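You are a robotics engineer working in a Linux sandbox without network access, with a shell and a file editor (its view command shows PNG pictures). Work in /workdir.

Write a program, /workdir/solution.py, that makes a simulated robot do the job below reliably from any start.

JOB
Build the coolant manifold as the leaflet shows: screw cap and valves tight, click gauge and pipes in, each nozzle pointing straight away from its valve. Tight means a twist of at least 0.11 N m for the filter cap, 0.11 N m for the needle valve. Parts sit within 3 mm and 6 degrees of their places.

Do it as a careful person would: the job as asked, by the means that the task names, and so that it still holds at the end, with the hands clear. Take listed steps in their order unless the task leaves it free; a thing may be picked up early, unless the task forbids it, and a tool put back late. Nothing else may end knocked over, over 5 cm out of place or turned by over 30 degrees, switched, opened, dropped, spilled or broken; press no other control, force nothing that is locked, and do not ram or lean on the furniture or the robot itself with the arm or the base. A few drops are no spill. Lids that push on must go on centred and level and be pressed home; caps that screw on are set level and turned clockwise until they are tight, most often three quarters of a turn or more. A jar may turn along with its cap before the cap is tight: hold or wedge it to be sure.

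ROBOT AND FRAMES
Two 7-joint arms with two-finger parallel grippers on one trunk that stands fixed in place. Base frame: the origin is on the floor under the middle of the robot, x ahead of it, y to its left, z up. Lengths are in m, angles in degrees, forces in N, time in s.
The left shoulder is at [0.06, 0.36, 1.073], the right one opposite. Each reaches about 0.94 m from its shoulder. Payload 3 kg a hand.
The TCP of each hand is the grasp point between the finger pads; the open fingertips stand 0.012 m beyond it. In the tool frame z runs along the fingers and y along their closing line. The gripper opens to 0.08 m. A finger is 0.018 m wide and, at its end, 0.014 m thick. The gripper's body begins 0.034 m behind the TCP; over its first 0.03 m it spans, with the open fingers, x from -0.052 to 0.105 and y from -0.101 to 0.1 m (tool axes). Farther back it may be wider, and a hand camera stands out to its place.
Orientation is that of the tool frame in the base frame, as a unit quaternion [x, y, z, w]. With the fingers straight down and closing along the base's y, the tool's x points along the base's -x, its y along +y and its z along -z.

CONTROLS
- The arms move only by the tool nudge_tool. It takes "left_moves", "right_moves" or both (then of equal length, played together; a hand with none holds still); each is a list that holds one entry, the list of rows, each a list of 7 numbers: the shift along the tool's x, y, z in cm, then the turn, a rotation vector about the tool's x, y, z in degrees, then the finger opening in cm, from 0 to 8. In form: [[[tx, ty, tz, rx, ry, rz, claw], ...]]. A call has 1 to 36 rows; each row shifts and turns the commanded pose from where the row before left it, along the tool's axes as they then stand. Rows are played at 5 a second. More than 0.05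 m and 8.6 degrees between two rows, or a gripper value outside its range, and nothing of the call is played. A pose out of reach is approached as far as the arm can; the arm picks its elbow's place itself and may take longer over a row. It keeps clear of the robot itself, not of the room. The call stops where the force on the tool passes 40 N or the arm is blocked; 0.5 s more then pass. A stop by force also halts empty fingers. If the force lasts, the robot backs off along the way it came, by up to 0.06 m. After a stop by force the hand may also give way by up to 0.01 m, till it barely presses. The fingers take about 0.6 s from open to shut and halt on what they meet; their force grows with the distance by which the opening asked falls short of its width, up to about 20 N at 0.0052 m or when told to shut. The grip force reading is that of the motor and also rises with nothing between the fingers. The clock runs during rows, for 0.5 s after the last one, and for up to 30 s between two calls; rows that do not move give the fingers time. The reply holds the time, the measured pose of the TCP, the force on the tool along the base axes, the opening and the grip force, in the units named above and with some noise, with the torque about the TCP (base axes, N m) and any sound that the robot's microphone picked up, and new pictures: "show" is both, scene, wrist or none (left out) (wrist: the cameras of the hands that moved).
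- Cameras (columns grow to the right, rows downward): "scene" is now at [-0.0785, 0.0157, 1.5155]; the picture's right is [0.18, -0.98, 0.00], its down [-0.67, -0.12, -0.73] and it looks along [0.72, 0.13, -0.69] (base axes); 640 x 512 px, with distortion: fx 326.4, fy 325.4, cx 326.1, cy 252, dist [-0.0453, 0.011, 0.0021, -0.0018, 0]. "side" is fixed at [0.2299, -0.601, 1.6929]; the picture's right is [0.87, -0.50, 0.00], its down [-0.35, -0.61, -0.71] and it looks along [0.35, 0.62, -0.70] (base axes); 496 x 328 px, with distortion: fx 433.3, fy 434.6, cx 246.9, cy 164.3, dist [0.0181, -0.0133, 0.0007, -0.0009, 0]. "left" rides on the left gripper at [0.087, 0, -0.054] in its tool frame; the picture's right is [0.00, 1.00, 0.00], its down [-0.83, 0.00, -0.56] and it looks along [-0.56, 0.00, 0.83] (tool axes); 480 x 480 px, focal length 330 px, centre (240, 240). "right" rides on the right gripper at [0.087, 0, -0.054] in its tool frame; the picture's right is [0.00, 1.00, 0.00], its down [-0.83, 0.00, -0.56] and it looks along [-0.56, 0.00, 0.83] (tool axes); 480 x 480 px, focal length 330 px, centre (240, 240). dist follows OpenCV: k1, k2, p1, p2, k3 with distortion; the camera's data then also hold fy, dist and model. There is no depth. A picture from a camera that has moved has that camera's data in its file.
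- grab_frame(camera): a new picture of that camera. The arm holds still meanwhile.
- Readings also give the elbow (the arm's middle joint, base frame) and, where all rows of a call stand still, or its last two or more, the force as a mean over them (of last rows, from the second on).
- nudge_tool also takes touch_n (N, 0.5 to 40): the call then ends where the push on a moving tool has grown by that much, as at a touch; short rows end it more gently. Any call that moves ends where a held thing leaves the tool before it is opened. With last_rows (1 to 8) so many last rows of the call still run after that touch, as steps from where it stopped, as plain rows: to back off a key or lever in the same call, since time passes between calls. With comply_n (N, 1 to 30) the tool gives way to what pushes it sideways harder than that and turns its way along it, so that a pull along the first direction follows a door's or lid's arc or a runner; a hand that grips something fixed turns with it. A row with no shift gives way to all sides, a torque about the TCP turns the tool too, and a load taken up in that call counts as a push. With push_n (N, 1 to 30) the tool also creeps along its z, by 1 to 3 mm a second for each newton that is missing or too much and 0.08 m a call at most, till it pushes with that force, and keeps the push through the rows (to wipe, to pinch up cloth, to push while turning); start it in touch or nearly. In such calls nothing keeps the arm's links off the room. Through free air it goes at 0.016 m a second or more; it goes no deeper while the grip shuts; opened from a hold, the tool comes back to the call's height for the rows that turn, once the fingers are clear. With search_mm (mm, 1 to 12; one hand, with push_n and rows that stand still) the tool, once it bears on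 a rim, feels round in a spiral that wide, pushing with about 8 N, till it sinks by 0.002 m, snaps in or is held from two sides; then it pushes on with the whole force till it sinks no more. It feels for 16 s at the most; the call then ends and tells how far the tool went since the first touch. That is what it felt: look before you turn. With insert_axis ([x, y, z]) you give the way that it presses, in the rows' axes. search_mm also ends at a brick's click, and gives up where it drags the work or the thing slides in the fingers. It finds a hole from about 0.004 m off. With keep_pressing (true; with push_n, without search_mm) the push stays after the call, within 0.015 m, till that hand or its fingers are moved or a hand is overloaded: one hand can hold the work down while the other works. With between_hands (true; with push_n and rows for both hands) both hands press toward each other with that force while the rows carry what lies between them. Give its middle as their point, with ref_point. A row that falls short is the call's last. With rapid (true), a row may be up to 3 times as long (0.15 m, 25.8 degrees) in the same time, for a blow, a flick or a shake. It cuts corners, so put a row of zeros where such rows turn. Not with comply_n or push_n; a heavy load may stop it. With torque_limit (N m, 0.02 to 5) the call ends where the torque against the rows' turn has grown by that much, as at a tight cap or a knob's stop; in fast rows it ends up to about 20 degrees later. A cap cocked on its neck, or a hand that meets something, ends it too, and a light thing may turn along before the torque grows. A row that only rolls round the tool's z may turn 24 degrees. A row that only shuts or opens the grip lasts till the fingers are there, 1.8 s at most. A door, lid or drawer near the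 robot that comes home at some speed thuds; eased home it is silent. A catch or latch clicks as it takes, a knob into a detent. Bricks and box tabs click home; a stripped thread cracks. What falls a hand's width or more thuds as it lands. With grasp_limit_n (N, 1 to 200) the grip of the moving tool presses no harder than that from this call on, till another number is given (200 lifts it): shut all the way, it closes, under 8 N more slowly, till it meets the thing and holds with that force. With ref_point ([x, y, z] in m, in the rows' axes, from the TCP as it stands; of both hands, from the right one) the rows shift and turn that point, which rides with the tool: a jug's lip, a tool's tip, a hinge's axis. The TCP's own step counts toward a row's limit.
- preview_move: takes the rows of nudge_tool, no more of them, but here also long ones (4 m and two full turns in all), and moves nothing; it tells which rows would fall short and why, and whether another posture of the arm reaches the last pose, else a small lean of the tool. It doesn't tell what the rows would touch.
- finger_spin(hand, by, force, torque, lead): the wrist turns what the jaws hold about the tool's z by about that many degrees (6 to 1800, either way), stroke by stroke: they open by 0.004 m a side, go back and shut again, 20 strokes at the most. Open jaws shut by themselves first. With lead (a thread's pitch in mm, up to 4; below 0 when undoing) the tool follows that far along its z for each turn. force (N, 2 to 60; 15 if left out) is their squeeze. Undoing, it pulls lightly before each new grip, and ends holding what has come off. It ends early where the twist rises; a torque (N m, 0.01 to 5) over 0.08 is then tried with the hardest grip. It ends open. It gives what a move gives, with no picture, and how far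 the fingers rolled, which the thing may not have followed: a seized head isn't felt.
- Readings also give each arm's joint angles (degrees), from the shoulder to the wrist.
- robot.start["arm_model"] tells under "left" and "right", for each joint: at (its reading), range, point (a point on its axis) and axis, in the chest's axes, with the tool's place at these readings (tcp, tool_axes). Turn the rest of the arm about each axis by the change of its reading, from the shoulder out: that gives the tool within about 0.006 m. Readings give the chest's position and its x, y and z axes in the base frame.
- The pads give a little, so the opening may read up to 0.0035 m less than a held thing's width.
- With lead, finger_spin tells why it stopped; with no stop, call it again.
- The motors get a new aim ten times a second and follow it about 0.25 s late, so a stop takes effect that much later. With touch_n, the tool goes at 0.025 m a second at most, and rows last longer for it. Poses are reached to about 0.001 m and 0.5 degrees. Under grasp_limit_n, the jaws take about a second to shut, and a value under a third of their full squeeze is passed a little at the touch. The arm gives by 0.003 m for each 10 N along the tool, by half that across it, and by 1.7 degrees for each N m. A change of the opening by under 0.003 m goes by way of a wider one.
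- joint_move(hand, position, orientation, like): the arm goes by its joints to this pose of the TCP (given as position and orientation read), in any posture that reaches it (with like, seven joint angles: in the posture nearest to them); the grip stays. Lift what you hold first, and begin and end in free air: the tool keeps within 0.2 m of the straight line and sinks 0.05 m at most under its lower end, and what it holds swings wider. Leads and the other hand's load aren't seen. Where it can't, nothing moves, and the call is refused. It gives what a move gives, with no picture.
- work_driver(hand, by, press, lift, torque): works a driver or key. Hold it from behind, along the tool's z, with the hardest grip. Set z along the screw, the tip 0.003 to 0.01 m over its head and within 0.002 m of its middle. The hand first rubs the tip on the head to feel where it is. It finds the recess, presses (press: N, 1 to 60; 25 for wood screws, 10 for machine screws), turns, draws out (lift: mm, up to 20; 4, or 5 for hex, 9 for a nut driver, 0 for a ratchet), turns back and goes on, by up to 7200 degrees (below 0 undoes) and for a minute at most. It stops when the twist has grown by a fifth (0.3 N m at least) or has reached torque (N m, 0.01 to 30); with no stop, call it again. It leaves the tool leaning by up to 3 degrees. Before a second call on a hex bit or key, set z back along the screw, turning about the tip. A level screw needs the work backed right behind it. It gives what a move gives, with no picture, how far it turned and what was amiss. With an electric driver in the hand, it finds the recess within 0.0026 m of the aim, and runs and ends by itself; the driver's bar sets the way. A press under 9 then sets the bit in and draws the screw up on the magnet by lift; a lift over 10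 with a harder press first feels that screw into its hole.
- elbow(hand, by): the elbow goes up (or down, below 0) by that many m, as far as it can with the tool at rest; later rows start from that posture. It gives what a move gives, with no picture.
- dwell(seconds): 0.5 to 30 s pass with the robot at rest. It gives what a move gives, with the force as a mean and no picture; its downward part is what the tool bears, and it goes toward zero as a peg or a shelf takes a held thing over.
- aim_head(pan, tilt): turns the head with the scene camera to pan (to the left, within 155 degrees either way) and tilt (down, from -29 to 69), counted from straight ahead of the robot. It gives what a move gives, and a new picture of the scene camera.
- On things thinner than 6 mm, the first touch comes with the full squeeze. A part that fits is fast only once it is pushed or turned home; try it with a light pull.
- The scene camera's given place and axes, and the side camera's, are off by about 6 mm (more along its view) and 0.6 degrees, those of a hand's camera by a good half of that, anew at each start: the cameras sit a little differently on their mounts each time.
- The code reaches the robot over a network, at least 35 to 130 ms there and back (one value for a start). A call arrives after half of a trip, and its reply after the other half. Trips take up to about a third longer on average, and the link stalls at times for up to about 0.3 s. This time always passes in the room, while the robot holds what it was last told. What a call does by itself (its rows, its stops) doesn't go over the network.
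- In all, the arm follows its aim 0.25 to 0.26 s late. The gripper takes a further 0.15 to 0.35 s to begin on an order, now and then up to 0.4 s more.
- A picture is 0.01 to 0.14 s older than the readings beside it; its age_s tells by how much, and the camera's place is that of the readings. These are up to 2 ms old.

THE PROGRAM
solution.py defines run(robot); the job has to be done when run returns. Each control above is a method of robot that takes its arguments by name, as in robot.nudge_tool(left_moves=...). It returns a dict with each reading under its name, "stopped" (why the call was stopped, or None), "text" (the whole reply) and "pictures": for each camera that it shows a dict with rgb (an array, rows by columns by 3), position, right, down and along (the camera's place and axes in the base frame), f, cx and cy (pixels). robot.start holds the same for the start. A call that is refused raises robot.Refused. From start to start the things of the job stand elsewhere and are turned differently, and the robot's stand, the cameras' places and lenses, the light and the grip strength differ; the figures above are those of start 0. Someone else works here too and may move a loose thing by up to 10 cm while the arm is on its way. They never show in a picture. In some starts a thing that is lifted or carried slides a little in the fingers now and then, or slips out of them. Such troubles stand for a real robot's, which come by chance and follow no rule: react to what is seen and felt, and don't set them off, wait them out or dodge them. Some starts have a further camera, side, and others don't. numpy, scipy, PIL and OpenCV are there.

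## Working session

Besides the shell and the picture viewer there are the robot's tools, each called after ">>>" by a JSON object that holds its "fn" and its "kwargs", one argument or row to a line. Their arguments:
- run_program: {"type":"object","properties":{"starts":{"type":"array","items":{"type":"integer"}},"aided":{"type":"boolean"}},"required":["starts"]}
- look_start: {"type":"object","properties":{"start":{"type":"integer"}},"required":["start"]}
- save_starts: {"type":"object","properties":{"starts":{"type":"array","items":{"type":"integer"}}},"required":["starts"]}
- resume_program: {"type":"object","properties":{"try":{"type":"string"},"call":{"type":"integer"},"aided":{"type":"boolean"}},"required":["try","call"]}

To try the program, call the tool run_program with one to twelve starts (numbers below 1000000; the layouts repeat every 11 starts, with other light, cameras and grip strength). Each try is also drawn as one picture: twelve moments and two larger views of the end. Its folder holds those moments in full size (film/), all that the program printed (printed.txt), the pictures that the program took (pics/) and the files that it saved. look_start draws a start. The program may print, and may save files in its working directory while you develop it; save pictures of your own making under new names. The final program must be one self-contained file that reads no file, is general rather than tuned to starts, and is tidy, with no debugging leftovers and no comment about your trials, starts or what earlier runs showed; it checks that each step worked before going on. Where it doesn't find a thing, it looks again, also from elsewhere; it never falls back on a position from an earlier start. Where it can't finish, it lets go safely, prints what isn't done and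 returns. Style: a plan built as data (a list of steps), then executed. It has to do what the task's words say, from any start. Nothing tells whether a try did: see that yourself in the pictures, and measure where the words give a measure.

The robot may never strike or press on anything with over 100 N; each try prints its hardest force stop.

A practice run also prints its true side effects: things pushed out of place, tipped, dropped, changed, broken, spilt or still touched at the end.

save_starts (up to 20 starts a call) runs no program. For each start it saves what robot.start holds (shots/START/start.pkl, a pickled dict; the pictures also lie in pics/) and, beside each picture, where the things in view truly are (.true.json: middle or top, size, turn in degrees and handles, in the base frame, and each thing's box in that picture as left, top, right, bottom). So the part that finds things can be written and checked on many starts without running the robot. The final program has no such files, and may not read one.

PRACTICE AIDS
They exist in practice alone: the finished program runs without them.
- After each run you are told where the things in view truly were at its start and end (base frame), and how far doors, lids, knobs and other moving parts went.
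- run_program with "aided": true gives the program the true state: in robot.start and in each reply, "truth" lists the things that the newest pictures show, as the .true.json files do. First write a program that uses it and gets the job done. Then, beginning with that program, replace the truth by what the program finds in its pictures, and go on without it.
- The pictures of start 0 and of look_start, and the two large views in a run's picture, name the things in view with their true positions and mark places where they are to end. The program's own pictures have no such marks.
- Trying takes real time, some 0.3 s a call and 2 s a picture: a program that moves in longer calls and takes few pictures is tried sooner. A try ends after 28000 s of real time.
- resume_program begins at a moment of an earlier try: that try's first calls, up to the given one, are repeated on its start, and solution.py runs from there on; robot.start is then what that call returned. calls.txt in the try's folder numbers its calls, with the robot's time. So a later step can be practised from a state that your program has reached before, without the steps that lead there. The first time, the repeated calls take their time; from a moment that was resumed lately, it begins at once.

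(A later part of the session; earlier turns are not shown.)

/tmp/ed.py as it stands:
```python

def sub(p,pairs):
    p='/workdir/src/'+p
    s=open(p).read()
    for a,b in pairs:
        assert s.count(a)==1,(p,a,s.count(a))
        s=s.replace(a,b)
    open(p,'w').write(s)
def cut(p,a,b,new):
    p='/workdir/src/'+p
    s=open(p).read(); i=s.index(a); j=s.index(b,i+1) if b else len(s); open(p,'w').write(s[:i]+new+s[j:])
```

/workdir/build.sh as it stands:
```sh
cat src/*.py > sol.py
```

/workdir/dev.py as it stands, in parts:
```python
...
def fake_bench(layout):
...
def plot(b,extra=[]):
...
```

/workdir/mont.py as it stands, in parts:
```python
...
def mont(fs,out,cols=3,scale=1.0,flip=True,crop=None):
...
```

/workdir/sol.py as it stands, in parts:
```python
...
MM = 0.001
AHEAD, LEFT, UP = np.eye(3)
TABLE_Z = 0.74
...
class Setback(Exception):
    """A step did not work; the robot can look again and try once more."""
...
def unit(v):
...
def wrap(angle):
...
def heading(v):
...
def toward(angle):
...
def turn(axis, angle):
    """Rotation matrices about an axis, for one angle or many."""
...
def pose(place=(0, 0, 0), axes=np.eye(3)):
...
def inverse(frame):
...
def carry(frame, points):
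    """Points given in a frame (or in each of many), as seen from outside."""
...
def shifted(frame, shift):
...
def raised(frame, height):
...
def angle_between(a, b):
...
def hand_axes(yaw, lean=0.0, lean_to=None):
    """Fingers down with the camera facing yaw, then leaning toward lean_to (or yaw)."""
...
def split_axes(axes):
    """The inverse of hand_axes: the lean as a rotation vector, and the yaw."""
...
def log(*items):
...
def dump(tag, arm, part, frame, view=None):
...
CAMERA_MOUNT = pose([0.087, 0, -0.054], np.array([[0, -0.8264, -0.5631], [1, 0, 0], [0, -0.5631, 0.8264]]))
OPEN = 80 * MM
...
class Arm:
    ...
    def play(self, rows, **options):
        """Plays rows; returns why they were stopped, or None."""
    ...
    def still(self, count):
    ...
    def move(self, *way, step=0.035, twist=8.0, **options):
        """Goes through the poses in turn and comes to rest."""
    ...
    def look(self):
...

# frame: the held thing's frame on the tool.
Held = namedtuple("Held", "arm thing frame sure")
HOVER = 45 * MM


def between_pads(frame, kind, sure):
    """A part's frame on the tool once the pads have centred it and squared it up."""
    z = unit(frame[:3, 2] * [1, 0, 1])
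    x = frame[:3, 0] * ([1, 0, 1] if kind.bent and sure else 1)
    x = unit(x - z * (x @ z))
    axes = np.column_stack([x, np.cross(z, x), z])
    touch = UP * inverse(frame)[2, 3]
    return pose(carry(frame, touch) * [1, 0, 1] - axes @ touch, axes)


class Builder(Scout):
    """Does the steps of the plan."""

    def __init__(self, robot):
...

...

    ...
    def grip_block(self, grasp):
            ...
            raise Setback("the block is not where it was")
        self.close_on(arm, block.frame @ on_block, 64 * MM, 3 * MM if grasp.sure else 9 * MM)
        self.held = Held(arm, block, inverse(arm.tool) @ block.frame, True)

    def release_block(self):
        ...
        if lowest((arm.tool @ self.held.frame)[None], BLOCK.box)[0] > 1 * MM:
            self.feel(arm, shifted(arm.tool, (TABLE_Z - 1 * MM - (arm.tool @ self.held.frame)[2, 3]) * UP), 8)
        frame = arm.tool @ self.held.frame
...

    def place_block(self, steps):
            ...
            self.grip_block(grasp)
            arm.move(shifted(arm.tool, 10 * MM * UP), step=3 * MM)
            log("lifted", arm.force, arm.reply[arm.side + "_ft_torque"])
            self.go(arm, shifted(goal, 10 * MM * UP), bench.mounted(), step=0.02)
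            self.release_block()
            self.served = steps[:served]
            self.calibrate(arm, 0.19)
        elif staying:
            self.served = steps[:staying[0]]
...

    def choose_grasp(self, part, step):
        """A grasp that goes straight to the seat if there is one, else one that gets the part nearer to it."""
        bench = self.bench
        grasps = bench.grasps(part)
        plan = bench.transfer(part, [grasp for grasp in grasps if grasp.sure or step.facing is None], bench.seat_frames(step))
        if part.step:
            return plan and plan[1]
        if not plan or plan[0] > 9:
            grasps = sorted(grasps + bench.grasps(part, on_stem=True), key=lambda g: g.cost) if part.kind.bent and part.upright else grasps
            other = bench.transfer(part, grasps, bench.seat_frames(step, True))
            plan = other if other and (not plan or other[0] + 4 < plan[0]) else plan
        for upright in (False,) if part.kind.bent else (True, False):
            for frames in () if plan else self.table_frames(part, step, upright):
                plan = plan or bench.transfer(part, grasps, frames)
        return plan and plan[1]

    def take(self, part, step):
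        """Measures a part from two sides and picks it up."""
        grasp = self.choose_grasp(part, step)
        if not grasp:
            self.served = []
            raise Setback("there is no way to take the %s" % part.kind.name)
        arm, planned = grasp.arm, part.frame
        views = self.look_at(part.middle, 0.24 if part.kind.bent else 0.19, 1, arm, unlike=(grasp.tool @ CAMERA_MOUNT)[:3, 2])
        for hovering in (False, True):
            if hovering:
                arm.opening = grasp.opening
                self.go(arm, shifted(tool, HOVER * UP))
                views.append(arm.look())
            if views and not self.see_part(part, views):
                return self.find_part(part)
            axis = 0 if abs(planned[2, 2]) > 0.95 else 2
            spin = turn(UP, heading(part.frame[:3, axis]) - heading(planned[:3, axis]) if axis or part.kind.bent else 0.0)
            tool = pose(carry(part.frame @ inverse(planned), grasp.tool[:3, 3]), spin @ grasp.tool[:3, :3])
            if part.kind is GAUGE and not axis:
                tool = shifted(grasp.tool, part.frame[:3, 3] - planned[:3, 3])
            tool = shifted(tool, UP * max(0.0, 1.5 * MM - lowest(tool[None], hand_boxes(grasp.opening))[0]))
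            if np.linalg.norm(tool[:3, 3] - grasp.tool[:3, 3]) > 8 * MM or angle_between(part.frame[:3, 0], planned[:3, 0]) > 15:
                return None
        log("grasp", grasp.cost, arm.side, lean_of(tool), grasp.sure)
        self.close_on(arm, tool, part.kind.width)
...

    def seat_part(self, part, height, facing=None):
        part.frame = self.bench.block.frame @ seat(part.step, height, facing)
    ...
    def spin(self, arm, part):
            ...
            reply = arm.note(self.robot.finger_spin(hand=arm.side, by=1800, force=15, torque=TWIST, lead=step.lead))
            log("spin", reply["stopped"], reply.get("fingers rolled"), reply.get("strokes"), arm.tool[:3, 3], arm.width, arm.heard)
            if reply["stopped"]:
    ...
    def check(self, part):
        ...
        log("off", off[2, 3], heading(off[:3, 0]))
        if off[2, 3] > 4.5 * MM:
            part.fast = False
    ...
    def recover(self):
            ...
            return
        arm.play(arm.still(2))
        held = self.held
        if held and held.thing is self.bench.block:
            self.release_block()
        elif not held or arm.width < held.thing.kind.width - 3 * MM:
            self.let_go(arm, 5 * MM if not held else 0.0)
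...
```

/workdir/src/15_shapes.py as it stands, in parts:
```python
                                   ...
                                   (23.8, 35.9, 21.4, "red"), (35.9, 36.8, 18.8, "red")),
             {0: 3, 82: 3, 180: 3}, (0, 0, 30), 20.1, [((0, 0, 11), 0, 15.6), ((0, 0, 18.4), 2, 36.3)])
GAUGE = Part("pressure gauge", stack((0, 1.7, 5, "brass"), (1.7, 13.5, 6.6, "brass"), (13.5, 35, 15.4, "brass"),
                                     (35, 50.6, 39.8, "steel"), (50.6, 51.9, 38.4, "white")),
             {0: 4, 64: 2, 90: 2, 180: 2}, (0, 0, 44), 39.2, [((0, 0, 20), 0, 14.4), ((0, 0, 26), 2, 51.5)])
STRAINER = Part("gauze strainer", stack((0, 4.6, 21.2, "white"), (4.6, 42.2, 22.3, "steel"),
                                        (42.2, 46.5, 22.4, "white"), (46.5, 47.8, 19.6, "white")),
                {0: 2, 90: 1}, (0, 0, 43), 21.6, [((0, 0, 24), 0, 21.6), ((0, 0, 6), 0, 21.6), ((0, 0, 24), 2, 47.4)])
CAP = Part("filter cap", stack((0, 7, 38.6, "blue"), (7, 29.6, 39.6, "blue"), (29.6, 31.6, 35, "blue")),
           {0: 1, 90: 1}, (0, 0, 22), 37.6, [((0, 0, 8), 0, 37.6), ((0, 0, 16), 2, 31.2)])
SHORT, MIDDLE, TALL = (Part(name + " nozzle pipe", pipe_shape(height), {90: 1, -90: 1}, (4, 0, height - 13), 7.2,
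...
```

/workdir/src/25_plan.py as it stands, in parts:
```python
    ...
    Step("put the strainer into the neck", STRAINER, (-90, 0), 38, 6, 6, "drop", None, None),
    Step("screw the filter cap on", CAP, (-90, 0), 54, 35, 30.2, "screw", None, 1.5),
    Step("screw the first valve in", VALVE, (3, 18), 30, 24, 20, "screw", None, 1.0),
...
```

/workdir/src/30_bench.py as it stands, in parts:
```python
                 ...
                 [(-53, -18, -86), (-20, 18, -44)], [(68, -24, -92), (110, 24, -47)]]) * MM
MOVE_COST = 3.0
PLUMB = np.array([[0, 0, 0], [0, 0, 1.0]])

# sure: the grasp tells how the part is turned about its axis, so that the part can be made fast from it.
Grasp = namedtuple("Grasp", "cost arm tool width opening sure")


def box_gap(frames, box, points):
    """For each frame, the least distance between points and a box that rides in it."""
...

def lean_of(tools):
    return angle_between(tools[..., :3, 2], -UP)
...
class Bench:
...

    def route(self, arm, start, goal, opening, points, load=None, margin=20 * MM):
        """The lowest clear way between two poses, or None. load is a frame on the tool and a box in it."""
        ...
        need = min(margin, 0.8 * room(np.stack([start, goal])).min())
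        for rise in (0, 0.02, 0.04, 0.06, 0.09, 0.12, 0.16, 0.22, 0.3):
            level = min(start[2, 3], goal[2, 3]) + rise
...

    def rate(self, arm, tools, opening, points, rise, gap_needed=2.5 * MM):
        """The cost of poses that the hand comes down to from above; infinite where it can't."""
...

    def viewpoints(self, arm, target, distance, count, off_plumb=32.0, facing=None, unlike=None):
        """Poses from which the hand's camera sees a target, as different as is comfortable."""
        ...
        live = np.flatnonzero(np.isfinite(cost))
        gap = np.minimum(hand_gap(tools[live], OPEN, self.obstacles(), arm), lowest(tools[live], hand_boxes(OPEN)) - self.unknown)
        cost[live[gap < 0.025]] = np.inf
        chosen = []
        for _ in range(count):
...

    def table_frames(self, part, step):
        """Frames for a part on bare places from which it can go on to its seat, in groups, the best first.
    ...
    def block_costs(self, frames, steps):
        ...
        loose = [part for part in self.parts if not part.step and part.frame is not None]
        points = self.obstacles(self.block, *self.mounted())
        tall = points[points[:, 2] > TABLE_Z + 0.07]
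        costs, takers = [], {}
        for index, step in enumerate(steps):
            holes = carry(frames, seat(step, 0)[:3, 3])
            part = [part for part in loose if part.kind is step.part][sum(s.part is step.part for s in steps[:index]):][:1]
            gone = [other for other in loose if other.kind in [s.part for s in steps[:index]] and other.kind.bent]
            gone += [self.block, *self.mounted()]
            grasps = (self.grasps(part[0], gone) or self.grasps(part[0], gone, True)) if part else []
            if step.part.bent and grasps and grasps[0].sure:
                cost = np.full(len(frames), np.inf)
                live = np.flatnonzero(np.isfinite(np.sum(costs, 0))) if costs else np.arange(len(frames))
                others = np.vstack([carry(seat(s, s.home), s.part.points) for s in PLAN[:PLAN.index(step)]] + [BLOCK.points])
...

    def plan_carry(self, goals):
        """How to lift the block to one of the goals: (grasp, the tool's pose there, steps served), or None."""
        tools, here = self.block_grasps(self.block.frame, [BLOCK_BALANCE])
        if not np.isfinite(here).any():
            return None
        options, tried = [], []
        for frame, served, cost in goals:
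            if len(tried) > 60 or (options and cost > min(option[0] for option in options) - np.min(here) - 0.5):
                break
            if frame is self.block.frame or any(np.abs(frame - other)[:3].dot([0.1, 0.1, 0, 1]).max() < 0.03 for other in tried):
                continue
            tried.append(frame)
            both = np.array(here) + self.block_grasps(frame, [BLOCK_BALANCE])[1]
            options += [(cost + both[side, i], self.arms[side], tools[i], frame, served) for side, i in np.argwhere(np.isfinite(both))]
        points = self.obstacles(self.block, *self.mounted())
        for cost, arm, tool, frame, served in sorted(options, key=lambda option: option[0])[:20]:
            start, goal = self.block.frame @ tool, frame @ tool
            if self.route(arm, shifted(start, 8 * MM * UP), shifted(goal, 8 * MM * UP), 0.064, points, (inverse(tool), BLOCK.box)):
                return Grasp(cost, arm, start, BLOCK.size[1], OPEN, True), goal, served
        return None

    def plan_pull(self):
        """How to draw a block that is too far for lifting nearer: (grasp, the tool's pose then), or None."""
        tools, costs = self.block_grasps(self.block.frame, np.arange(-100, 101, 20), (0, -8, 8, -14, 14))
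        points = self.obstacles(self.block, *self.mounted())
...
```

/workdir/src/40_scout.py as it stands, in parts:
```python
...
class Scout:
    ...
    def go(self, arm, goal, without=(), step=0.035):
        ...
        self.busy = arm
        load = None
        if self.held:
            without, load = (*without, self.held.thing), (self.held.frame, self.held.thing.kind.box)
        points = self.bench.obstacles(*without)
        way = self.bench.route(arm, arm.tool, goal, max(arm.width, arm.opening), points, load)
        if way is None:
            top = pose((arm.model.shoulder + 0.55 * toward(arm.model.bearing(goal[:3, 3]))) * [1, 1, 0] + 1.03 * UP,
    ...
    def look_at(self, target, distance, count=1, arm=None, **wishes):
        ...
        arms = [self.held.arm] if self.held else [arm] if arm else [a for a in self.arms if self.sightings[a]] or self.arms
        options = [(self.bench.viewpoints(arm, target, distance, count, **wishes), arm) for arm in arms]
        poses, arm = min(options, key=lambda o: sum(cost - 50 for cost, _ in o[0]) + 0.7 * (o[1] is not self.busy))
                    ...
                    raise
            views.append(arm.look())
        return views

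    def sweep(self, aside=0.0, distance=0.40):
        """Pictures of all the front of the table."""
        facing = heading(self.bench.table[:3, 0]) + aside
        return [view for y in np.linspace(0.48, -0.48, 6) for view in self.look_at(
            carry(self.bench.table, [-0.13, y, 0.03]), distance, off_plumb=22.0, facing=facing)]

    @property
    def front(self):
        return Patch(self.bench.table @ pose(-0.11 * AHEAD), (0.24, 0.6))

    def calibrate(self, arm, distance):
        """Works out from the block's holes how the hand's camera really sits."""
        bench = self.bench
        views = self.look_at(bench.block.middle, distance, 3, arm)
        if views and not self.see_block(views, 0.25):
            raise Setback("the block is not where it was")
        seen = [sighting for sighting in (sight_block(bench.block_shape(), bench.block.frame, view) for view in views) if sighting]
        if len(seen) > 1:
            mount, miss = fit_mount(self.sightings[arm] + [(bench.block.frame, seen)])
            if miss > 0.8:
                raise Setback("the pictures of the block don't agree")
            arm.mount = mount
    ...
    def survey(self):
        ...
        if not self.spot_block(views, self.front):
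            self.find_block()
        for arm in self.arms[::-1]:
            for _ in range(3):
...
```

```bash
cd /workdir; python3 - <<'EOF'
exec(open('/tmp/ed.py').read())
sub('15_shapes.py',[('(0, 0, 30), 20.1,','(0, 0, 27.5), 20.1,'),('(0, 0, 44), 39.2','(0, 0, 42.5), 39.2'),('(0, 0, 43), 21.6,','(0, 0, 42), 21.6,'),('(0, 0, 22), 37.6, [((0, 0, 8), 0, 37.6), ','(0, 0, 16), 37.6, [(( 0, 0, 5), 0, 37.6), '.replace('( 0','(0'))])
sub('25_plan.py',[('54, 35, 30.2','38, 35, 30.2')])
sub('30_bench.py',[
('def viewpoints(self, arm, target, distance, count, off_plumb','def viewpoints(self, arm, target, distance, count, held, off_plumb'),
('''        gap = np.minimum(hand_gap(tools[live], OPEN, self.obstacles(), arm), lowest(tools[live], hand_boxes(OPEN)) - self.unknown)
        cost[live[gap < 0.025]] = np.inf
''','''        points = self.obstacles(held.thing) if held else self.obstacles()
        cost[live[clearance(arm, tools[live], OPEN, points, held, self.unknown) < 0.025]] = np.inf
'''),
('''def lean_of(''','''def clearance(arm, tools, opening, points, held=None, level=0.0):
    """Likewise with what the hand holds, and with the table up to a level."""
    gap = np.minimum(hand_gap(tools, opening, points, arm), lowest(tools, hand_boxes(opening)) - level)
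    if held:
        frames, box = tools @ held.frame, held.thing.kind.box
        gap = np.minimum(gap, np.minimum(box_gap(frames, box, points), lowest(frames, box) - level))
    return gap


def lean_of('''),
('''Grasp = namedtuple("Grasp", "cost arm tool width opening sure")
''','''Grasp = namedtuple("Grasp", "cost arm tool width opening sure")
# frame: the held thing's frame on the tool. shape, quality: what the camera saw of it when it was taken.
Held = namedtuple("Held", "arm thing frame width sure shape quality", defaults=(None,) * 4)
'''),
])
cut('30_bench.py','    def route(','        for rise in (0, 0.02','''    def route(self, arm, start, goal, opening, points, held=None):
        """The lowest clear way between two poses, or None."""
        def room(tools):
            return clearance(arm, tools, opening, points, held)

        need = min(20 * MM, 0.8 * room(np.stack([start, goal])).min())
''')
cut('30_bench.py','''        points = self.obstacles(self.block, *self.mounted())
        for cost, arm, tool, frame, served in sorted(options''','    def plan_pull','''        points = self.obstacles(self.block, *self.mounted())
        best = (np.inf, None)
        for cost, arm, tool, frame, served in sorted(options, key=lambda option: option[0])[:40]:
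            start, goal = (shifted(place @ tool, BLOCK_LIFT * UP) for place in (self.block.frame, frame))
            way = cost < best[0] and self.route(arm, start, goal, BLOCK.size[1], points, Held(arm, self.block, inverse(tool)))
            if way:
                cost += 50 * (max(point[2, 3] for point in way) - goal[2, 3])
                grasp = Grasp(cost, arm, self.block.frame @ tool, BLOCK.size[1], OPEN, True)
                best = min(best, (cost, (grasp, frame @ tool, served)), key=lambda plan: plan[0])
        return best[1]

''')
sub('30_bench.py',[('MOVE_COST = 3.0\n','MOVE_COST = 3.0\nBLOCK_LIFT = 10 * MM\n'),
('- np.min(here) - 0.5):','- np.min(here) + 1.0):')])
sub('40_scout.py',[
('''        load = None
        if self.held:
            without, load = (*without, self.held.thing), (self.held.frame, self.held.thing.kind.box)
        points = self.bench.obstacles(*without)
        way = self.bench.route(arm, arm.tool, goal, max(arm.width, arm.opening), points, load)
''','''        points = self.bench.obstacles(*without, self.held and self.held.thing)
        way = self.bench.route(arm, arm.tool, goal, max(arm.width, arm.opening), points, self.held)
        log("go", arm.side, goal, way and [round(w[2, 3], 3) for w in way])
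'''),
('distance, count, **wishes), arm)','distance, count, self.held, **wishes), arm)'),
('''            views.append(arm.look())
        return views
''','''            views.append(arm.look())
            if self.held:
                self.see_held(views[-1])
        return views

    def see_held(self, view):
        """Measures whether the held part has slid between the pads, and notes what it hides."""
        held, tool = self.held, view.tool
        start, pivot = tool @ held.frame, inverse(held.frame)[:3, 3]
        axes = np.column_stack([unit(np.cross(tool[:3, 1], UP)), tool[:3, 1], UP])
        ways = [-UP] + [tool[:3, 2]] * int(lean_of(tool) > 15)
        slides = [0 * UP] + [way * far * MM for way in ways for far in (-3, 3, 6, 9, 12, 15)]
        fits = [fit_shape(held.shape, shifted(start, slide), [view], [0.3, 0.1, 2, 0, 0.3, 0], (2, 1, 0.7), axes, pivot) for slide in slides]
        frame, quality = max(fits, key=lambda fit: fit[1] - 6 * np.linalg.norm((fit[0] - start)[:3, 3]))
        if quality < 0.7 * held.quality:
            tips = [tool @ pose(axes=turn(LEFT, tip)) @ inverse(tool) @ frame for tip in np.arange(-30, 31, 10.0)]
            fits = [fit_shape(held.shape, tip, [view], [4, 0.3, 4, 0, 6, 0], (6, 4, 2, 1, 0.7), axes, pivot) for tip in tips]
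            frame, quality = max([(frame, quality + 0.1)] + fits, key=lambda fit: fit[1])
        log("held", quality, held.quality, ((frame - start)[:3, 3] @ axes / MM).round(1), angle_between(frame[:3, 2], start[:3, 2]))
        dump("held", held.arm, held.thing, held.frame, view)
        if quality > GOOD_FIT and np.linalg.norm((frame - start)[:3, 3]) > 1.2 * MM:
            self.held = held._replace(frame=inverse(tool) @ frame)
        view.load = held.thing.kind.shape.placed(tool @ self.held.frame)
'''),
])
cut('50_build.py','# frame: the held','class Builder','''HOVER = 45 * MM


def between_pads(frame, kind, sure):
    """A part's frame on the tool once the pads have centred it and squared it up."""
    if abs(frame[1, 2]) > 0.5:
        return frame
    z = unit(frame[:3, 2] * [1, 0, 1])
    x = frame[:3, 0] * ([1, 0, 1] if kind.bent and sure else 1)
    x = unit(x - z * (x @ z))
    axes = np.column_stack([x, np.cross(z, x), z])
    touch = UP * inverse(frame)[2, 3]
    return pose(carry(frame, touch) * [1, 0, 1] - axes @ touch, axes)


''')
sub('50_build.py',[
('''self.close_on(arm, block.frame @ on_block, 64 * MM, 3 * MM if grasp.sure else 9 * MM)
        self.held = Held(arm, block, inverse(arm.tool) @ block.frame, True)''','''self.close_on(arm, block.frame @ on_block, grasp.width, 3 * MM if grasp.sure else 9 * MM)
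        self.held = Held(arm, block, inverse(arm.tool) @ block.frame, grasp.width)'''),
('(TABLE_Z - 1 * MM - (arm.tool @ self.held.frame)[2, 3]) * UP), 8)','(TABLE_Z - 4 * MM - (arm.tool @ self.held.frame)[2, 3]) * UP), 7, 1.5 * MM)'),
('shifted(arm.tool, 10 * MM * UP), step=3 * MM','shifted(arm.tool, BLOCK_LIFT * UP), step=3 * MM'),
('shifted(goal, 10 * MM * UP), bench.mounted()','shifted(goal, BLOCK_LIFT * UP), bench.mounted()'),
('''            self.calibrate(arm, 0.19)
''','''            self.find_block()
'''),
])
cut('50_build.py','    def table_frames(','    def seat_part(','''    def choose_grasp(self, part, step):
        """A grasp that goes straight to the seat if there is one, else one that gets the part nearer to it."""
        bench = self.bench
        direct = [grasp for grasp in bench.grasps(part) if grasp.sure or step.facing is None]
        plan = bench.transfer(part, direct, bench.seat_frames(step))
        if not part.step and (not plan or plan[0] > 9):
            grasps = bench.grasps(part, spare=True)
            other = bench.transfer(part, grasps, bench.seat_frames(step, True))
            plan = other if other and (not plan or other[0] + 4 < plan[0]) else plan
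            for frames in () if plan else bench.table_frames(part, step):
                plan = plan or bench.transfer(part, grasps, frames)
        return plan and plan[1]

    def take(self, part, step):
        """Measures a part from two sides and picks it up."""
        grasp = self.choose_grasp(part, step)
        if not grasp:
            self.served = []
            raise Setback("there is no way to take the %s" % part.kind.name)
        arm, kind, planned, tool = grasp.arm, part.kind, part.frame, grasp.tool
        if len(self.sightings[arm]) < 2:
            self.calibrate(arm, 0.17)
        views = self.look_at(part.middle, 0.24 if kind.bent else 0.19, 1, arm, unlike=(tool @ CAMERA_MOUNT)[:3, 2])
        for hovering in (False, True):
            if hovering:
                arm.opening = grasp.opening
                self.go(arm, shifted(tool, HOVER * UP))
                views.append(arm.look())
            if views and not self.see_part(part, views):
                return self.find_part(part)
            axis = 0 if abs(planned[2, 2]) > 0.95 else 2
            turned = wrap(heading(part.frame[:3, axis]) - heading(planned[:3, axis]))
            spin = turn(UP, turned if axis or kind.bent else 0.0)
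            grip = carry(inverse(planned), grasp.tool[:3, 3] + 4 * MM * grasp.tool[:3, 2])
            tool = pose(carry(part.frame, grip) - 4 * MM * spin @ grasp.tool[:3, 2], spin @ grasp.tool[:3, :3])
            tool = shifted(tool, UP * max(0.0, 1.5 * MM - lowest(tool[None], hand_boxes(grasp.opening))[0]))
            if np.linalg.norm(tool[:3, 3] - grasp.tool[:3, 3]) > 8 * MM or abs(turned) > 15:
                return None
        log("grasp", grasp.cost, arm.side, lean_of(tool), grasp.sure, grasp.width)
        self.close_on(arm, tool, grasp.width)
        view, shape = arm.look(), kind.shape.above(part.sunk)
        in_hand = between_pads(inverse(view.tool) @ part.frame, kind, grasp.sure)
        axes = np.column_stack([unit(np.cross(view.tool[:3, 1], UP)), view.tool[:3, 1], UP])
        frame, quality = fit_shape(shape, view.tool @ in_hand, [view], [0.6, 0.2, 0.1, 0, 0.2, 0], (2, 1, 0.7), axes, grip)
        log("closed", quality, arm.width, arm.reply[arm.side + "_grip_force"], ((frame - view.tool @ in_hand)[:3, 3] @ axes / MM).round(1))
        dump("closed", arm, part, in_hand, view)
        if part.step and self.feel(arm, shifted(arm.tool, 5 * MM * UP), 3, 1 * MM):
            part.fast = True
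            return self.let_go(arm)
        self.held = Held(arm, part, inverse(view.tool) @ frame, arm.width, grasp.sure, shape, quality)
        rise = part.sunk + 15 * MM
        part.step, part.sunk = None, 0.0
        return arm.move(shifted(arm.tool, rise * UP), step=6 * MM)

    def tool_for(self, frame):
        return frame @ inverse(self.held.frame)

    def put(self, step):
        """Brings the held part to its seat, or, where that can't be done, to a better place on the table."""
        bench, held = self.bench, self.held
        for any_facing in (False, True) if held.sure or step.facing is None else (True,):
            frames = bench.seat_frames(step, any_facing)
            cost = bench.put_costs(held.arm, held.thing, held.frame, held.width, frames)
            cost += 0.3 * angle_between((frames @ inverse(held.frame))[:, :3, 0], held.arm.tool[:3, 0]) / 180
            if np.isfinite(cost.min()):
                facing = heading((inverse(bench.block.frame) @ frames[cost.argmin()])[:3, 0])
                return self.insert(step, facing, not any_facing)
        return self.set_down(step)

    def set_down(self, step):
        arm, part, in_hand, width = self.held[:4]
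        for frames in self.bench.table_frames(part, step):
            cost = self.bench.put_costs(arm, part, in_hand, width, shifted(frames, 2 * MM * UP))
            if np.isfinite(cost.min()):
                frame = frames[cost.argmin()]
                log("set down", frame)
                self.go(arm, self.tool_for(shifted(frame, 20 * MM * UP)))
                self.see_held(arm.look())
                arm.settle(self.tool_for(shifted(frame, 6 * MM * UP)))
                self.feel(arm, self.tool_for(shifted(frame, -3 * MM * UP)), 1.5, 0.7 * MM)
                part.frame = frame
                return self.let_go(arm, 6 * MM)
        raise Setback("there is no place to put the %s" % part.kind.name)

    def insert(self, step, facing, for_good):
        """Lets the held part down into its hole and, if it is held right for that, makes it fast."""
        bench = self.bench
        arm, part = self.held[:2]
        clear = 20 + (54 if step.part is CAP else step.rim)

        def above(height):
            return self.tool_for(bench.block.frame @ seat(step, height, facing))

        def foot():
            return ((arm.tool @ self.held.frame)[2, 3] - TABLE_Z) / MM

        self.go(arm, above(clear), step=0.025)
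        view, planned = arm.look(), above(0)
        self.see_held(view)
        if not self.see_block([view]):
            return self.find_block()
        if np.linalg.norm((above(0) - planned)[:2, 3]) > 10 * MM:
            return None
        arm.heard = ""
        arm.settle(above(clear - 14), 0.4 * MM)
        self.feel(arm, above(step.rest + (-4 if for_good else 1.5)), 3, 1.5 * MM)
        log("down", foot())
        if for_good and step.rest + 1.5 < foot() < step.rim - 1.5:
            self.press(arm, 7, 3)
        if foot() > step.rest + (1.8 if for_good else 4):
            self.press(arm, 8 if for_good else 2, 2, search_mm=4)
            log("searched", foot(), arm.reply["text"].split("first touch")[-1][:30])
        for force in (10, 16):
            if for_good and step.fastening == "click" and "snap" not in arm.heard and foot() < step.rest + 4:
                self.press(arm, force, 2)
        log("in", foot(), arm.heard)
        if foot() > step.rest + 4 and "snap" not in arm.heard:
            arm.move(shifted(arm.tool, (clear - foot()) * MM * UP), step=5 * MM)
            raise Setback("the %s doesn't go into its hole" % part.kind.name)
        part.step, part.fast = step, step.fastening == "drop" or "snap" in arm.heard
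        self.seat_part(part, step.home if part.fast else step.rest, facing)
        if step.fastening == "screw" and lean_of(arm.tool) < 3:
            self.held = None
            return self.spin(arm, part)
        return self.let_go(arm)

''')
sub('50_build.py',[('if off[2, 3] > 4.5 * MM:','if off[2, 3] > 2.5 * MM:'),
('''        arm.play(arm.still(2))
        held = self.held''','''        held = self.held
        arm.grip(0 if held else arm.opening)'''),
('held.thing.kind.width - 3 * MM','held.width - 4 * MM'),
('log("spin", reply["stopped"], reply.get("fingers rolled"), reply.get("strokes"), arm.tool[:3, 3], arm.width, arm.heard)','log("spin", reply["stopped"], reply.get("fingers rolled"), reply.get("strokes"), arm.tool[:3, 3], arm.width, arm.heard)'),
])
EOF
sed -i 's/^        c=(d\[.tool.\]@CAMERA_MOUNT)\[:3,3\]/        c=d.get("given",d["tool"]@CAMERA_MOUNT)[:3,3]/' dev.py; sh build.sh; python3 -m pyflakes sol.py 2>/dev/null | head; cat > /tmp/t6.py <<'EOF'
import sys; sys.path.insert(0,'/workdir')
from dev import *
sol.log=lambda *a:None
for L in map(int,sys.argv[1:]):
    b=fake_bench(L); B=Builder.__new__(Builder); B.bench=b; t=time.time()
    for p in b.parts:
        if p.kind.bent: p.sunk=.02
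    goals=b.block_goals(PLAN); c=b.plan_carry(goals)
    if c:
        g,goal,served=c; F=goal@inverse(g.tool)@b.block.frame
        way=b.route(g.arm,shifted(g.tool,.01*UP),shifted(goal,.01*UP),.064,b.obstacles(b.block),Held(g.arm,b.block,inverse(g.tool)@b.block.frame))
        print(L,'carry %.1f'%g.cost,g.arm.side,F[:2,3].round(2),heading(F[:3,0]).round(),'served',served,'rise',round(max(w[2,3] for w in way)-goal[2,3],3),'t%.0f'%(time.time()-t)); b.set_block(F)
    else: print(L,'none'); continue
    out=[]
    for st in PLAN[:served]:
        p=[p for p in b.parts if p.kind is st.part and not p.step][0]
        g=B.choose_grasp(p,st)
        out.append('%s%.1f/%d%s'%(g.arm.side[0],g.cost,lean_of(g.tool),'' if g.sure else '?') if g else 'NONE')
        p.step=st; B.seat_part(p,st.home)
    print('   ',*out,'t%.0f'%(time.time()-t))
EOF
(python3 /tmp/t6.py 0 1 2 3 4 5 > /tmp/o1.txt 2>&1 &  python3 /tmp/t6.py 6 7 8 9 10 > /tmp/o2.txt 2>&1; wait); cat /tmp/o1.txt /tmp/o2.txt
```

```text
0 carry 18.2 left [0.73 0.05] 30.0 served 3 rise 0.07 t19
    l0.0/0 r0.0/0 l0.0/0 t23
1 carry 7.0 left [ 0.61 -0.01] -90.0 served 9 rise 0.01 t8
    r0.0/0 r0.0/0 l0.0/0 l0.0/0 l0.0/0 l0.0/0 r4.9/45 r1.2/24 r4.2/39? t17
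2 carry 25.5 left [ 0.72 -0.11] 120.0 served 1 rise 0.17 t14
    r0.0/0 t15
3 carry 11.7 left [0.7  0.13] 45.0 served 6 rise 0.01 t7
    r0.0/0 r0.0/0 l0.0/0 l0.0/0 l0.6/9 l3.1/19? t13
4 carry 7.6 left [0.65 0.08] 90.0 served 9 rise 0.05 t10
    r0.0/0 r0.0/0 l0.7/9 l0.0/0 l0.0/0 l0.0/0 r4.7/50 r0.0/4 r1.2/24 t19
5 carry 5.1 right [ 0.55 -0.47] -165.0 served 9 rise 0.01 t11
    r0.0/0 r0.4/0 r0.0/0 r0.0/0 r0.0/0 r2.6/29 NONE r0.0/0 r0.0/4 t19
6 carry 8.5 left [0.69 0.17] 106.0 served 9 rise 0.01 t8
    l0.7/0 r0.6/9 l0.0/0 l0.0/0 l0.0/0 l0.8/9 r4.1/50 r2.4/39 l2.6/29 t15
7 none
8 carry 10.4 left [0.67 0.1 ] -105.0 served 6 rise 0.01 t9
    l0.0/0 l0.0/0 l0.0/0 l0.7/9 l0.0/0 l0.4/0 t15
9 carry 12.2 left [ 0.61 -0.05] -90.0 served 9 rise 0.05 t11
    r0.0/0 l0.7/9 l0.9/9 l0.0/0 l0.0/0 l0.0/0 r4.7/50 r0.0/0 r0.4/4 t21
10 carry 18.2 left [ 0.63 -0.1 ] 90.0 served 9 rise 0.17 t11
    r0.6/9 r0.0/0 l0.0/0 l4.8/4? l2.9/24? l0.0/0 l4.7/50 r0.0/0 r0.0/0 t23
```

```bash
cd /workdir; cat > /tmp/t7.py <<'EOF'
import sys; sys.path.insert(0,'/workdir')
from dev import *
G={0:(.73,.05,30),1:(.61,-.01,-90),2:(.72,-.11,120),3:(.7,.13,45),4:(.65,.08,90),5:(.55,-.47,-165),6:(.69,.17,106),7:None,8:(.67,.1,-105),9:(.61,-.05,-90),10:(.63,-.1,90)}
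ims=[]
for L in range(11):
    b=fake_bench(L); ex=[]
    for a in b.arms:
        ex.append((a.model.shoulder*[1,1,0]+.765*toward(np.arange(0,360,.5)),(0,120,200)))
    if G[L]: ex.append((carry(pose([*G[L][:2],.74],turn(UP,G[L][2])),BLOCK.points),(0,200,0)))
    ex+=[(carry(p.frame,p.kind.points),(0,100,255) if p.kind.bent else (0,0,255) if p.kind is VALVE else (255,100,0) if p.kind is CAP else (255,255,0)) for p in b.parts]
    im=plot(b,ex); cv2.putText(im,str(L),(3,16),0,.6,(255,255,255),1); ims.append(im[:270])
mont(ims,'/tmp/a.png',4)
EOF
python3 /tmp/t7.py
```

```text
(no output)
```

View /tmp/a.png

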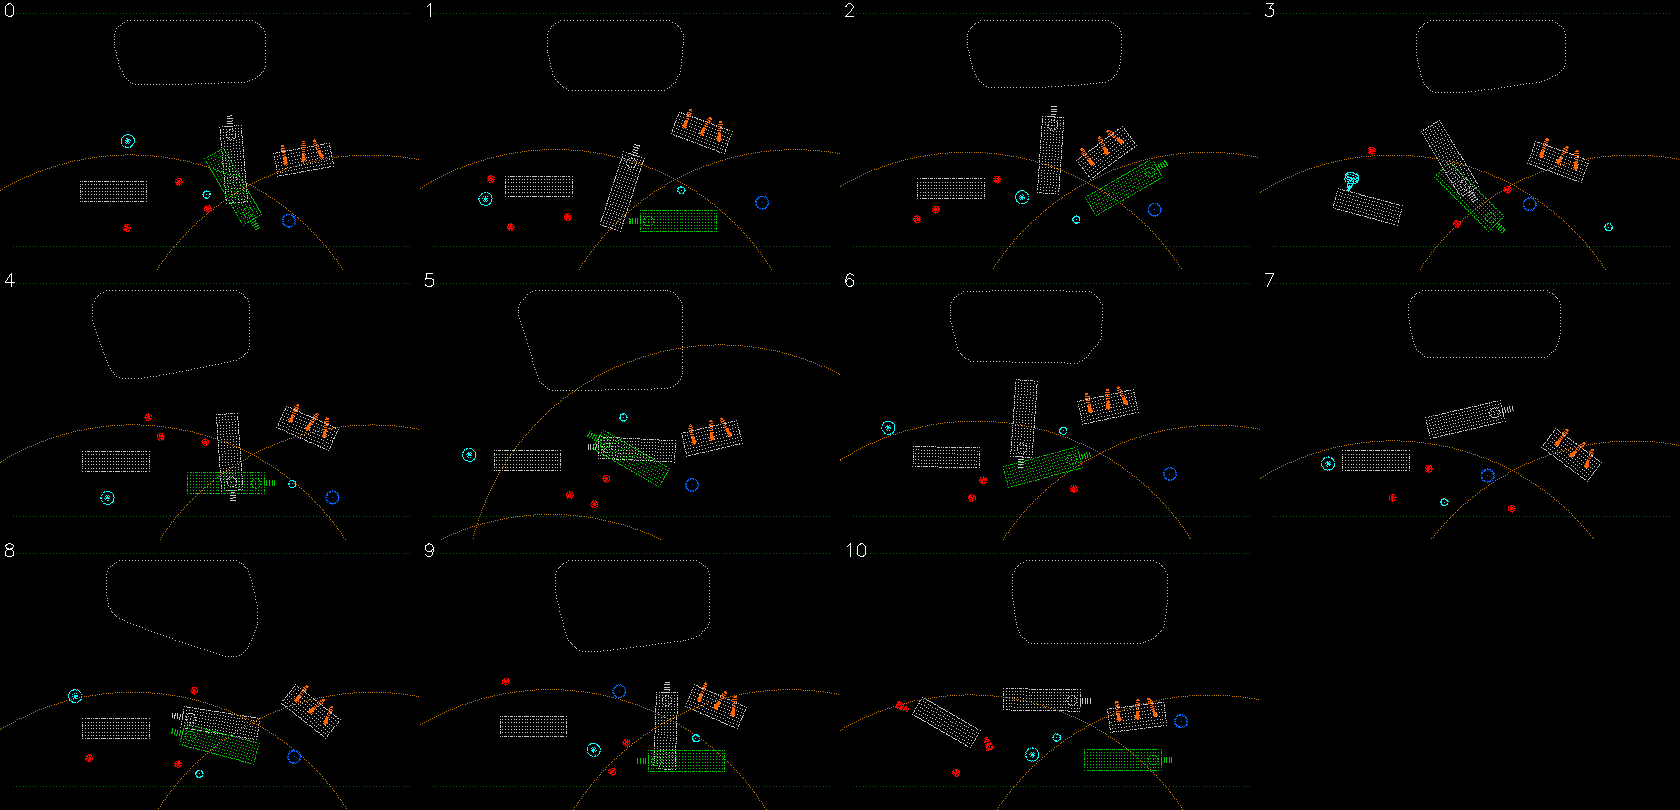

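```bash
cd /workdir; python3 - <<'EOF'
exec(open('/tmp/ed.py').read())
cut('30_bench.py','    def route(','    def rate(','''    def route(self, arm, start, goal, opening, points, held=None, highest=0.3):
        """The lowest clear way between two poses, or None. With the block it rather goes round things than over."""
        def room(tools):
            return clearance(arm, tools, opening, points, held)

        need = min(20 * MM, 0.8 * room(np.stack([start, goal])).min())
        way = arm.between(start, goal, 0.02)
        half = way[len(way) // 2]
        detours = [[], [pose(half[:3, 3], hand_axes(split_axes(half)[1]))]]
        if held and held.thing is self.block:
            aside = toward(heading(goal[:3, 3] - start[:3, 3]) + 90)
            detours += [[pose(half[:3, 3] + far * aside, frame[:3, :3])]
                        for far in (0, 0.05, -0.05, 0.11, -0.11) for frame in (start, goal, half)]
        for rise in (0, 0.02, 0.04, 0.06, 0.09, 0.12, 0.16, 0.22, 0.3):
            level = min(start[2, 3], goal[2, 3]) + rise
            for detour in detours * (rise <= highest):
                way = [raised(point, level) for point in (start, *detour, goal)]
                if any(self.table_margin(point[:3, 3]) < 0.06 for point in detour) and held:
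                    continue
                tools = np.concatenate([arm.between(a, b, 0.015) for a, b in zip(way, way[1:])])
                if (room(tools[::4]).min() >= need and room(tools).min() >= need
                        and np.isfinite(arm.model.strain(np.concatenate([tools[1::2], way[1:]]), 2.0)).all()):
                    return way[int(level <= start[2, 3]):] + [goal] * int(level > goal[2, 3])
        return None

''')
cut('30_bench.py','    def plan_carry(','    def plan_pull(','''    def plan_carry(self, goals):
        """How to lift the block to one of the goals: (grasp, the tool's pose there, steps served), or None."""
        tools, here = self.block_grasps(self.block.frame, [BLOCK_BALANCE])
        points = self.obstacles(self.block, *self.mounted())
        best, plan, tried = np.inf, None, []
        for frame, served, cost in goals:
            if len(tried) > 80 or cost + np.min(here) >= best - 0.3 or (frame is self.block.frame and not plan):
                break
            if any(np.abs(frame - other)[:3].dot([0.1, 0.1, 0, 1]).max() < 0.04 for other in tried + [self.block.frame]):
                continue
            tried.append(frame)
            costs = cost + np.array(here) + self.block_grasps(frame, [BLOCK_BALANCE])[1]
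            for arm, own in zip(self.arms, costs):
                if own.min() < best:
                    tool = tools[own.argmin()]
                    start, goal = (shifted(place @ tool, BLOCK_LIFT * UP) for place in (self.block.frame, frame))
                    held = Held(arm, self.block, inverse(tool))
                    way = self.route(arm, start, goal, BLOCK.size[1], points, held, min(0.3, (best - own.min()) / RISE_COST))
                    if way:
                        best = own.min() + RISE_COST * (max(point[2, 3] for point in way) - goal[2, 3])
                        plan = Grasp(best, arm, self.block.frame @ tool, BLOCK.size[1], OPEN, True), frame @ tool, served
        return plan

''')
sub('30_bench.py',[('MOVE_COST = 3.0\n','MOVE_COST, RISE_COST = 3.0, 50.0\n'),(' or (frame is self.block.frame and not plan):',':')])
EOF
sh build.sh; (python3 /tmp/t6.py 0 1 2 3 4 5 > /tmp/o1.txt 2>&1 &  python3 /tmp/t6.py 6 7 8 9 10 > /tmp/o2.txt 2>&1; wait); cat /tmp/o1.txt /tmp/o2.txt
```

```text
Traceback (most recent call last):
  File "/tmp/t6.py", line 8, in <module>
    goals=b.block_goals(PLAN); c=b.plan_carry(goals)
                                 ~~~~~~~~~~~~^^^^^^^
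  File "/workdir/sol.py", line 1135, in plan_carry
    way = self.route(arm, start, goal, BLOCK.size[1], points, held, min(0.3, (best - own.min()) / RISE_COST))
  File "/workdir/sol.py", line 918, in route
    for detour in detours * (rise <= highest):
                  ~~~~~~~~^~~~~~~~~~~~~~~~~~~
TypeError: can't multiply sequence by non-int of type 'numpy.bool'
Traceback (most recent call last):
  File "/tmp/t6.py", line 8, in <module>
    goals=b.block_goals(PLAN); c=b.plan_carry(goals)
                                 ~~~~~~~~~~~~^^^^^^^
  File "/workdir/sol.py", line 1135, in plan_carry
    way = self.route(arm, start, goal, BLOCK.size[1], points, held, min(0.3, (best - own.min()) / RISE_COST))
  File "/workdir/sol.py", line 918, in route
    for detour in detours * (rise <= highest):
                  ~~~~~~~~^~~~~~~~~~~~~~~~~~~
TypeError: can't multiply sequence by non-int of type 'numpy.bool'
```

```bash
cd /workdir; sed -i 's/for detour in detours \* (rise <= highest):/for detour in detours if rise <= highest else ():/' src/30_bench.py; sh build.sh; (python3 /tmp/t6.py 0 1 2 3 4 5 > /tmp/o1.txt 2>&1 &  python3 /tmp/t6.py 6 7 8 9 10 > /tmp/o2.txt 2>&1; wait); cat /tmp/o1.txt /tmp/o2.txt
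```

```text
0 carry 17.2 left [0.73 0.05] 30.0 served 3 rise 0.05 t16
    l0.0/0 r0.0/0 l0.0/0 t20
1 carry 7.0 left [ 0.61 -0.01] -90.0 served 9 rise 0.01 t8
    r0.0/0 r0.0/0 l0.0/0 l0.0/0 l0.0/0 l0.0/0 r4.9/45 r1.2/24 r4.2/39? t17
2 carry 21.3 left [0.79 0.19] 60.0 served 1 rise 0.05 t18
    l0.0/0 t20
3 carry 11.7 left [0.7  0.13] 45.0 served 6 rise 0.01 t7
    r0.0/0 r0.0/0 l0.0/0 l0.0/0 l0.6/9 l3.1/19? t14
4 carry 5.6 left [0.65 0.08] 90.0 served 9 rise 0.01 t7
    r0.0/0 r0.0/0 l0.7/9 l0.0/0 l0.0/0 l0.0/0 r4.7/50 r0.0/4 r1.2/24 t14
5 carry 5.3 right [ 0.61 -0.45] -165.0 served 9 rise 0.01 t8
    r0.0/0 r0.4/0 r0.0/0 r0.0/0 r0.0/0 r2.6/29 NONE r0.0/0 r0.0/0 t16
6 carry 8.9 left [0.69 0.17] 106.0 served 9 rise 0.03 t8
    l0.7/0 r0.6/9 l0.0/0 l0.0/0 l0.0/0 l0.8/9 r4.1/50 r2.4/39 l2.6/29 t15
7 none
8 carry 9.5 left [0.64 0.08] 75.0 served 9 rise 0.01 t8
    r0.0/0 r0.0/0 l0.0/0 l0.7/9 l0.0/0 l0.4/0 r4.8/50 r0.0/4 r0.9/19 t17
9 carry 10.2 left [ 0.61 -0.05] -90.0 served 9 rise 0.01 t9
    r0.0/0 l0.7/9 l0.9/9 l0.0/0 l0.0/0 l0.0/0 r4.7/50 r0.0/0 r0.4/4 t20
10 carry 13.2 left [ 0.63 -0.1 ] 90.0 served 9 rise 0.07 t8
    r0.6/9 r0.0/0 l0.0/0 l4.8/4? l2.9/24? l0.0/0 l4.7/50 r0.0/0 r0.0/0 t20
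```

```bash
cd /workdir; cat > /tmp/t8.py <<'EOF'
import sys; sys.path.insert(0,'/workdir')
from dev import *
b=fake_bench(5); p=b.parts[6]
print([(q.kind.name[:5],q.frame[:2,3].round(3),heading(q.frame[:3,0]).round()) for q in b.parts[6:]],b.arms[1].model.shoulder, b.holders[-1].frame[:3,3])
for sp in(False,True):
    G=b.grasps(p,spare=sp); print(len(G),[(round(g.cost,1),round(float(lean_of(g.tool))),g.sure) for g in G[:8]])
fr=p.frame
for yaw in (0,180):
  leans=np.arange(-60,61,5); axes=hand_axes(heading(fr[:3,0])+yaw+0*leans,leans); tools=pose(carry(fr,p.kind.grip)-.004*axes[:,:,2],axes)
  print(yaw,'strain',b.arms[1].model.strain(tools).round(1).tolist())
  print('gap',(1000*np.min([hand_gap(shifted(tools,h*UP),.017,b.obstacles(p),b.arms[1]) for h in(0,.015,.03,.045)],0)).round().tolist())
  print('own',(1000*hand_gap(tools,.017,carry(fr,p.kind.points))).round().tolist())
EOF
python3 /tmp/t8.py
```

```text
[('short', array([ 0.421, -0.684]), np.float64(-42.0)), ('middl', array([ 0.392, -0.731]), np.float64(-17.0)), ('tall ', array([ 0.45 , -0.638]), np.float64(-32.0))] [ 0.06   -0.3599  1.0731] [ 0.765 -0.245  0.74 ]
0 []
0 []
0 strain [0.0, 0.0, 0.0, 0.0, 0.0, 0.0, 0.0, 0.0, 0.0, 0.0, 0.0, 0.0, 0.0, 0.0, 0.0, 0.0, 0.1, 0.3, inf, inf, inf, inf, inf, inf, inf]
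gap [0.0, 0.0, 0.0, 0.0, 0.0, 0.0, 0.0, 0.0, 0.0, 0.0, 0.0, 0.0, 0.0, 0.0, 0.0, 0.0, 0.0, 0.0, 0.0, 0.0, 0.0, 2.0, 5.0, 7.0, 10.0]
own [0.0, 0.0, 3.0, 5.0, 5.0, 5.0, 5.0, 5.0, 5.0, 5.0, 5.0, 5.0, 5.0, 5.0, 5.0, 5.0, 5.0, 5.0, 5.0, 5.0, 5.0, 5.0, 5.0, 5.0, 5.0]
180 strain [inf, inf, inf, inf, inf, inf, inf, 0.3, 0.1, 0.0, 0.0, 0.0, 0.0, 0.0, 0.0, 0.0, 0.0, 0.0, 0.0, 0.0, 0.0, 0.0, 0.0, 0.0, 0.0]
gap [10.0, 7.0, 5.0, 2.0, 0.0, 0.0, 0.0, 0.0, 0.0, 0.0, 0.0, 0.0, 0.0, 0.0, 0.0, 0.0, 0.0, 0.0, 0.0, 0.0, 0.0, 0.0, 0.0, 0.0, 0.0]
own [5.0, 5.0, 5.0, 5.0, 5.0, 5.0, 5.0, 5.0, 5.0, 5.0, 5.0, 5.0, 5.0, 5.0, 5.0, 5.0, 5.0, 5.0, 5.0, 5.0, 5.0, 5.0, 3.0, 0.0, 0.0]
```

```bash
cd /workdir; cat >> /tmp/t8.py <<'EOF'
m=b.arms[1].model; print(m.limits.tolist())
for yaw,sg in ((0,1),(180,-1)):
  leans=np.array([20,30,40,50,60])*sg; axes=hand_axes(heading(fr[:3,0])+yaw+0*leans,leans); tools=pose(carry(fr,p.kind.grip)-.004*axes[:,:,2],axes)
  J,ok,P=m.solve(tools); print(J.round(),ok)
  # any posture
  rng=np.random.default_rng(0); T=tools[3]; S=[]
  for k in range(60):
    def f(q):
        F=m.forward(q[None])[0][0]; return np.r_[(F-T)[:3,3],.3*Rotation.from_matrix(F[:3,:3].T@T[:3,:3]).as_rotvec()]
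    r=least_squares(f,rng.uniform(m.limits[:,0]+6,m.limits[:,1]-6),bounds=(m.limits[:,0]+5,m.limits[:,1]-5),max_nfev=40)
    if r.cost<1e-8: S.append((r.x.round().tolist(),m.forward(r.x[None])[1][0,3].round(2).tolist()))
  for s in sorted(S,key=lambda s:abs(s[0][2]))[:7]: print('  ',s)
EOF
python3 /tmp/t8.py | tail -n +10
```

```text
[[-164.0, 164.0], [-99.0, 99.0], [-164.0, 164.0], [6.0, 174.0], [-164.0, 164.0], [-33.0, 179.0], [-209.0, 119.0]]
[[-42.  20.  -0. 150.  -0. -10.   0.]
 [-42.  24.  -0. 153.  -0. -27.   0.]
 [-42.  29.  -0. 155.   0. -44.   0.]
 [-42.  33.  -0. 159.   0. -50.   0.]
 [-42.  36.  -0. 164.   0. -50.   0.]] [ True  True False False False]
[[ -42.   20.   -0.  150.   -0.  -10. -180.]
 [ -42.   24.   -0.  153.   -0.  -27. -180.]
 [ -42.   29.   -0.  155.    0.  -44. -180.]
 [ -42.   33.   -0.  159.    0.  -50. -180.]
 [ -42.   36.   -0.  164.    0.  -50. -180.]] [ True  True False False False]
```

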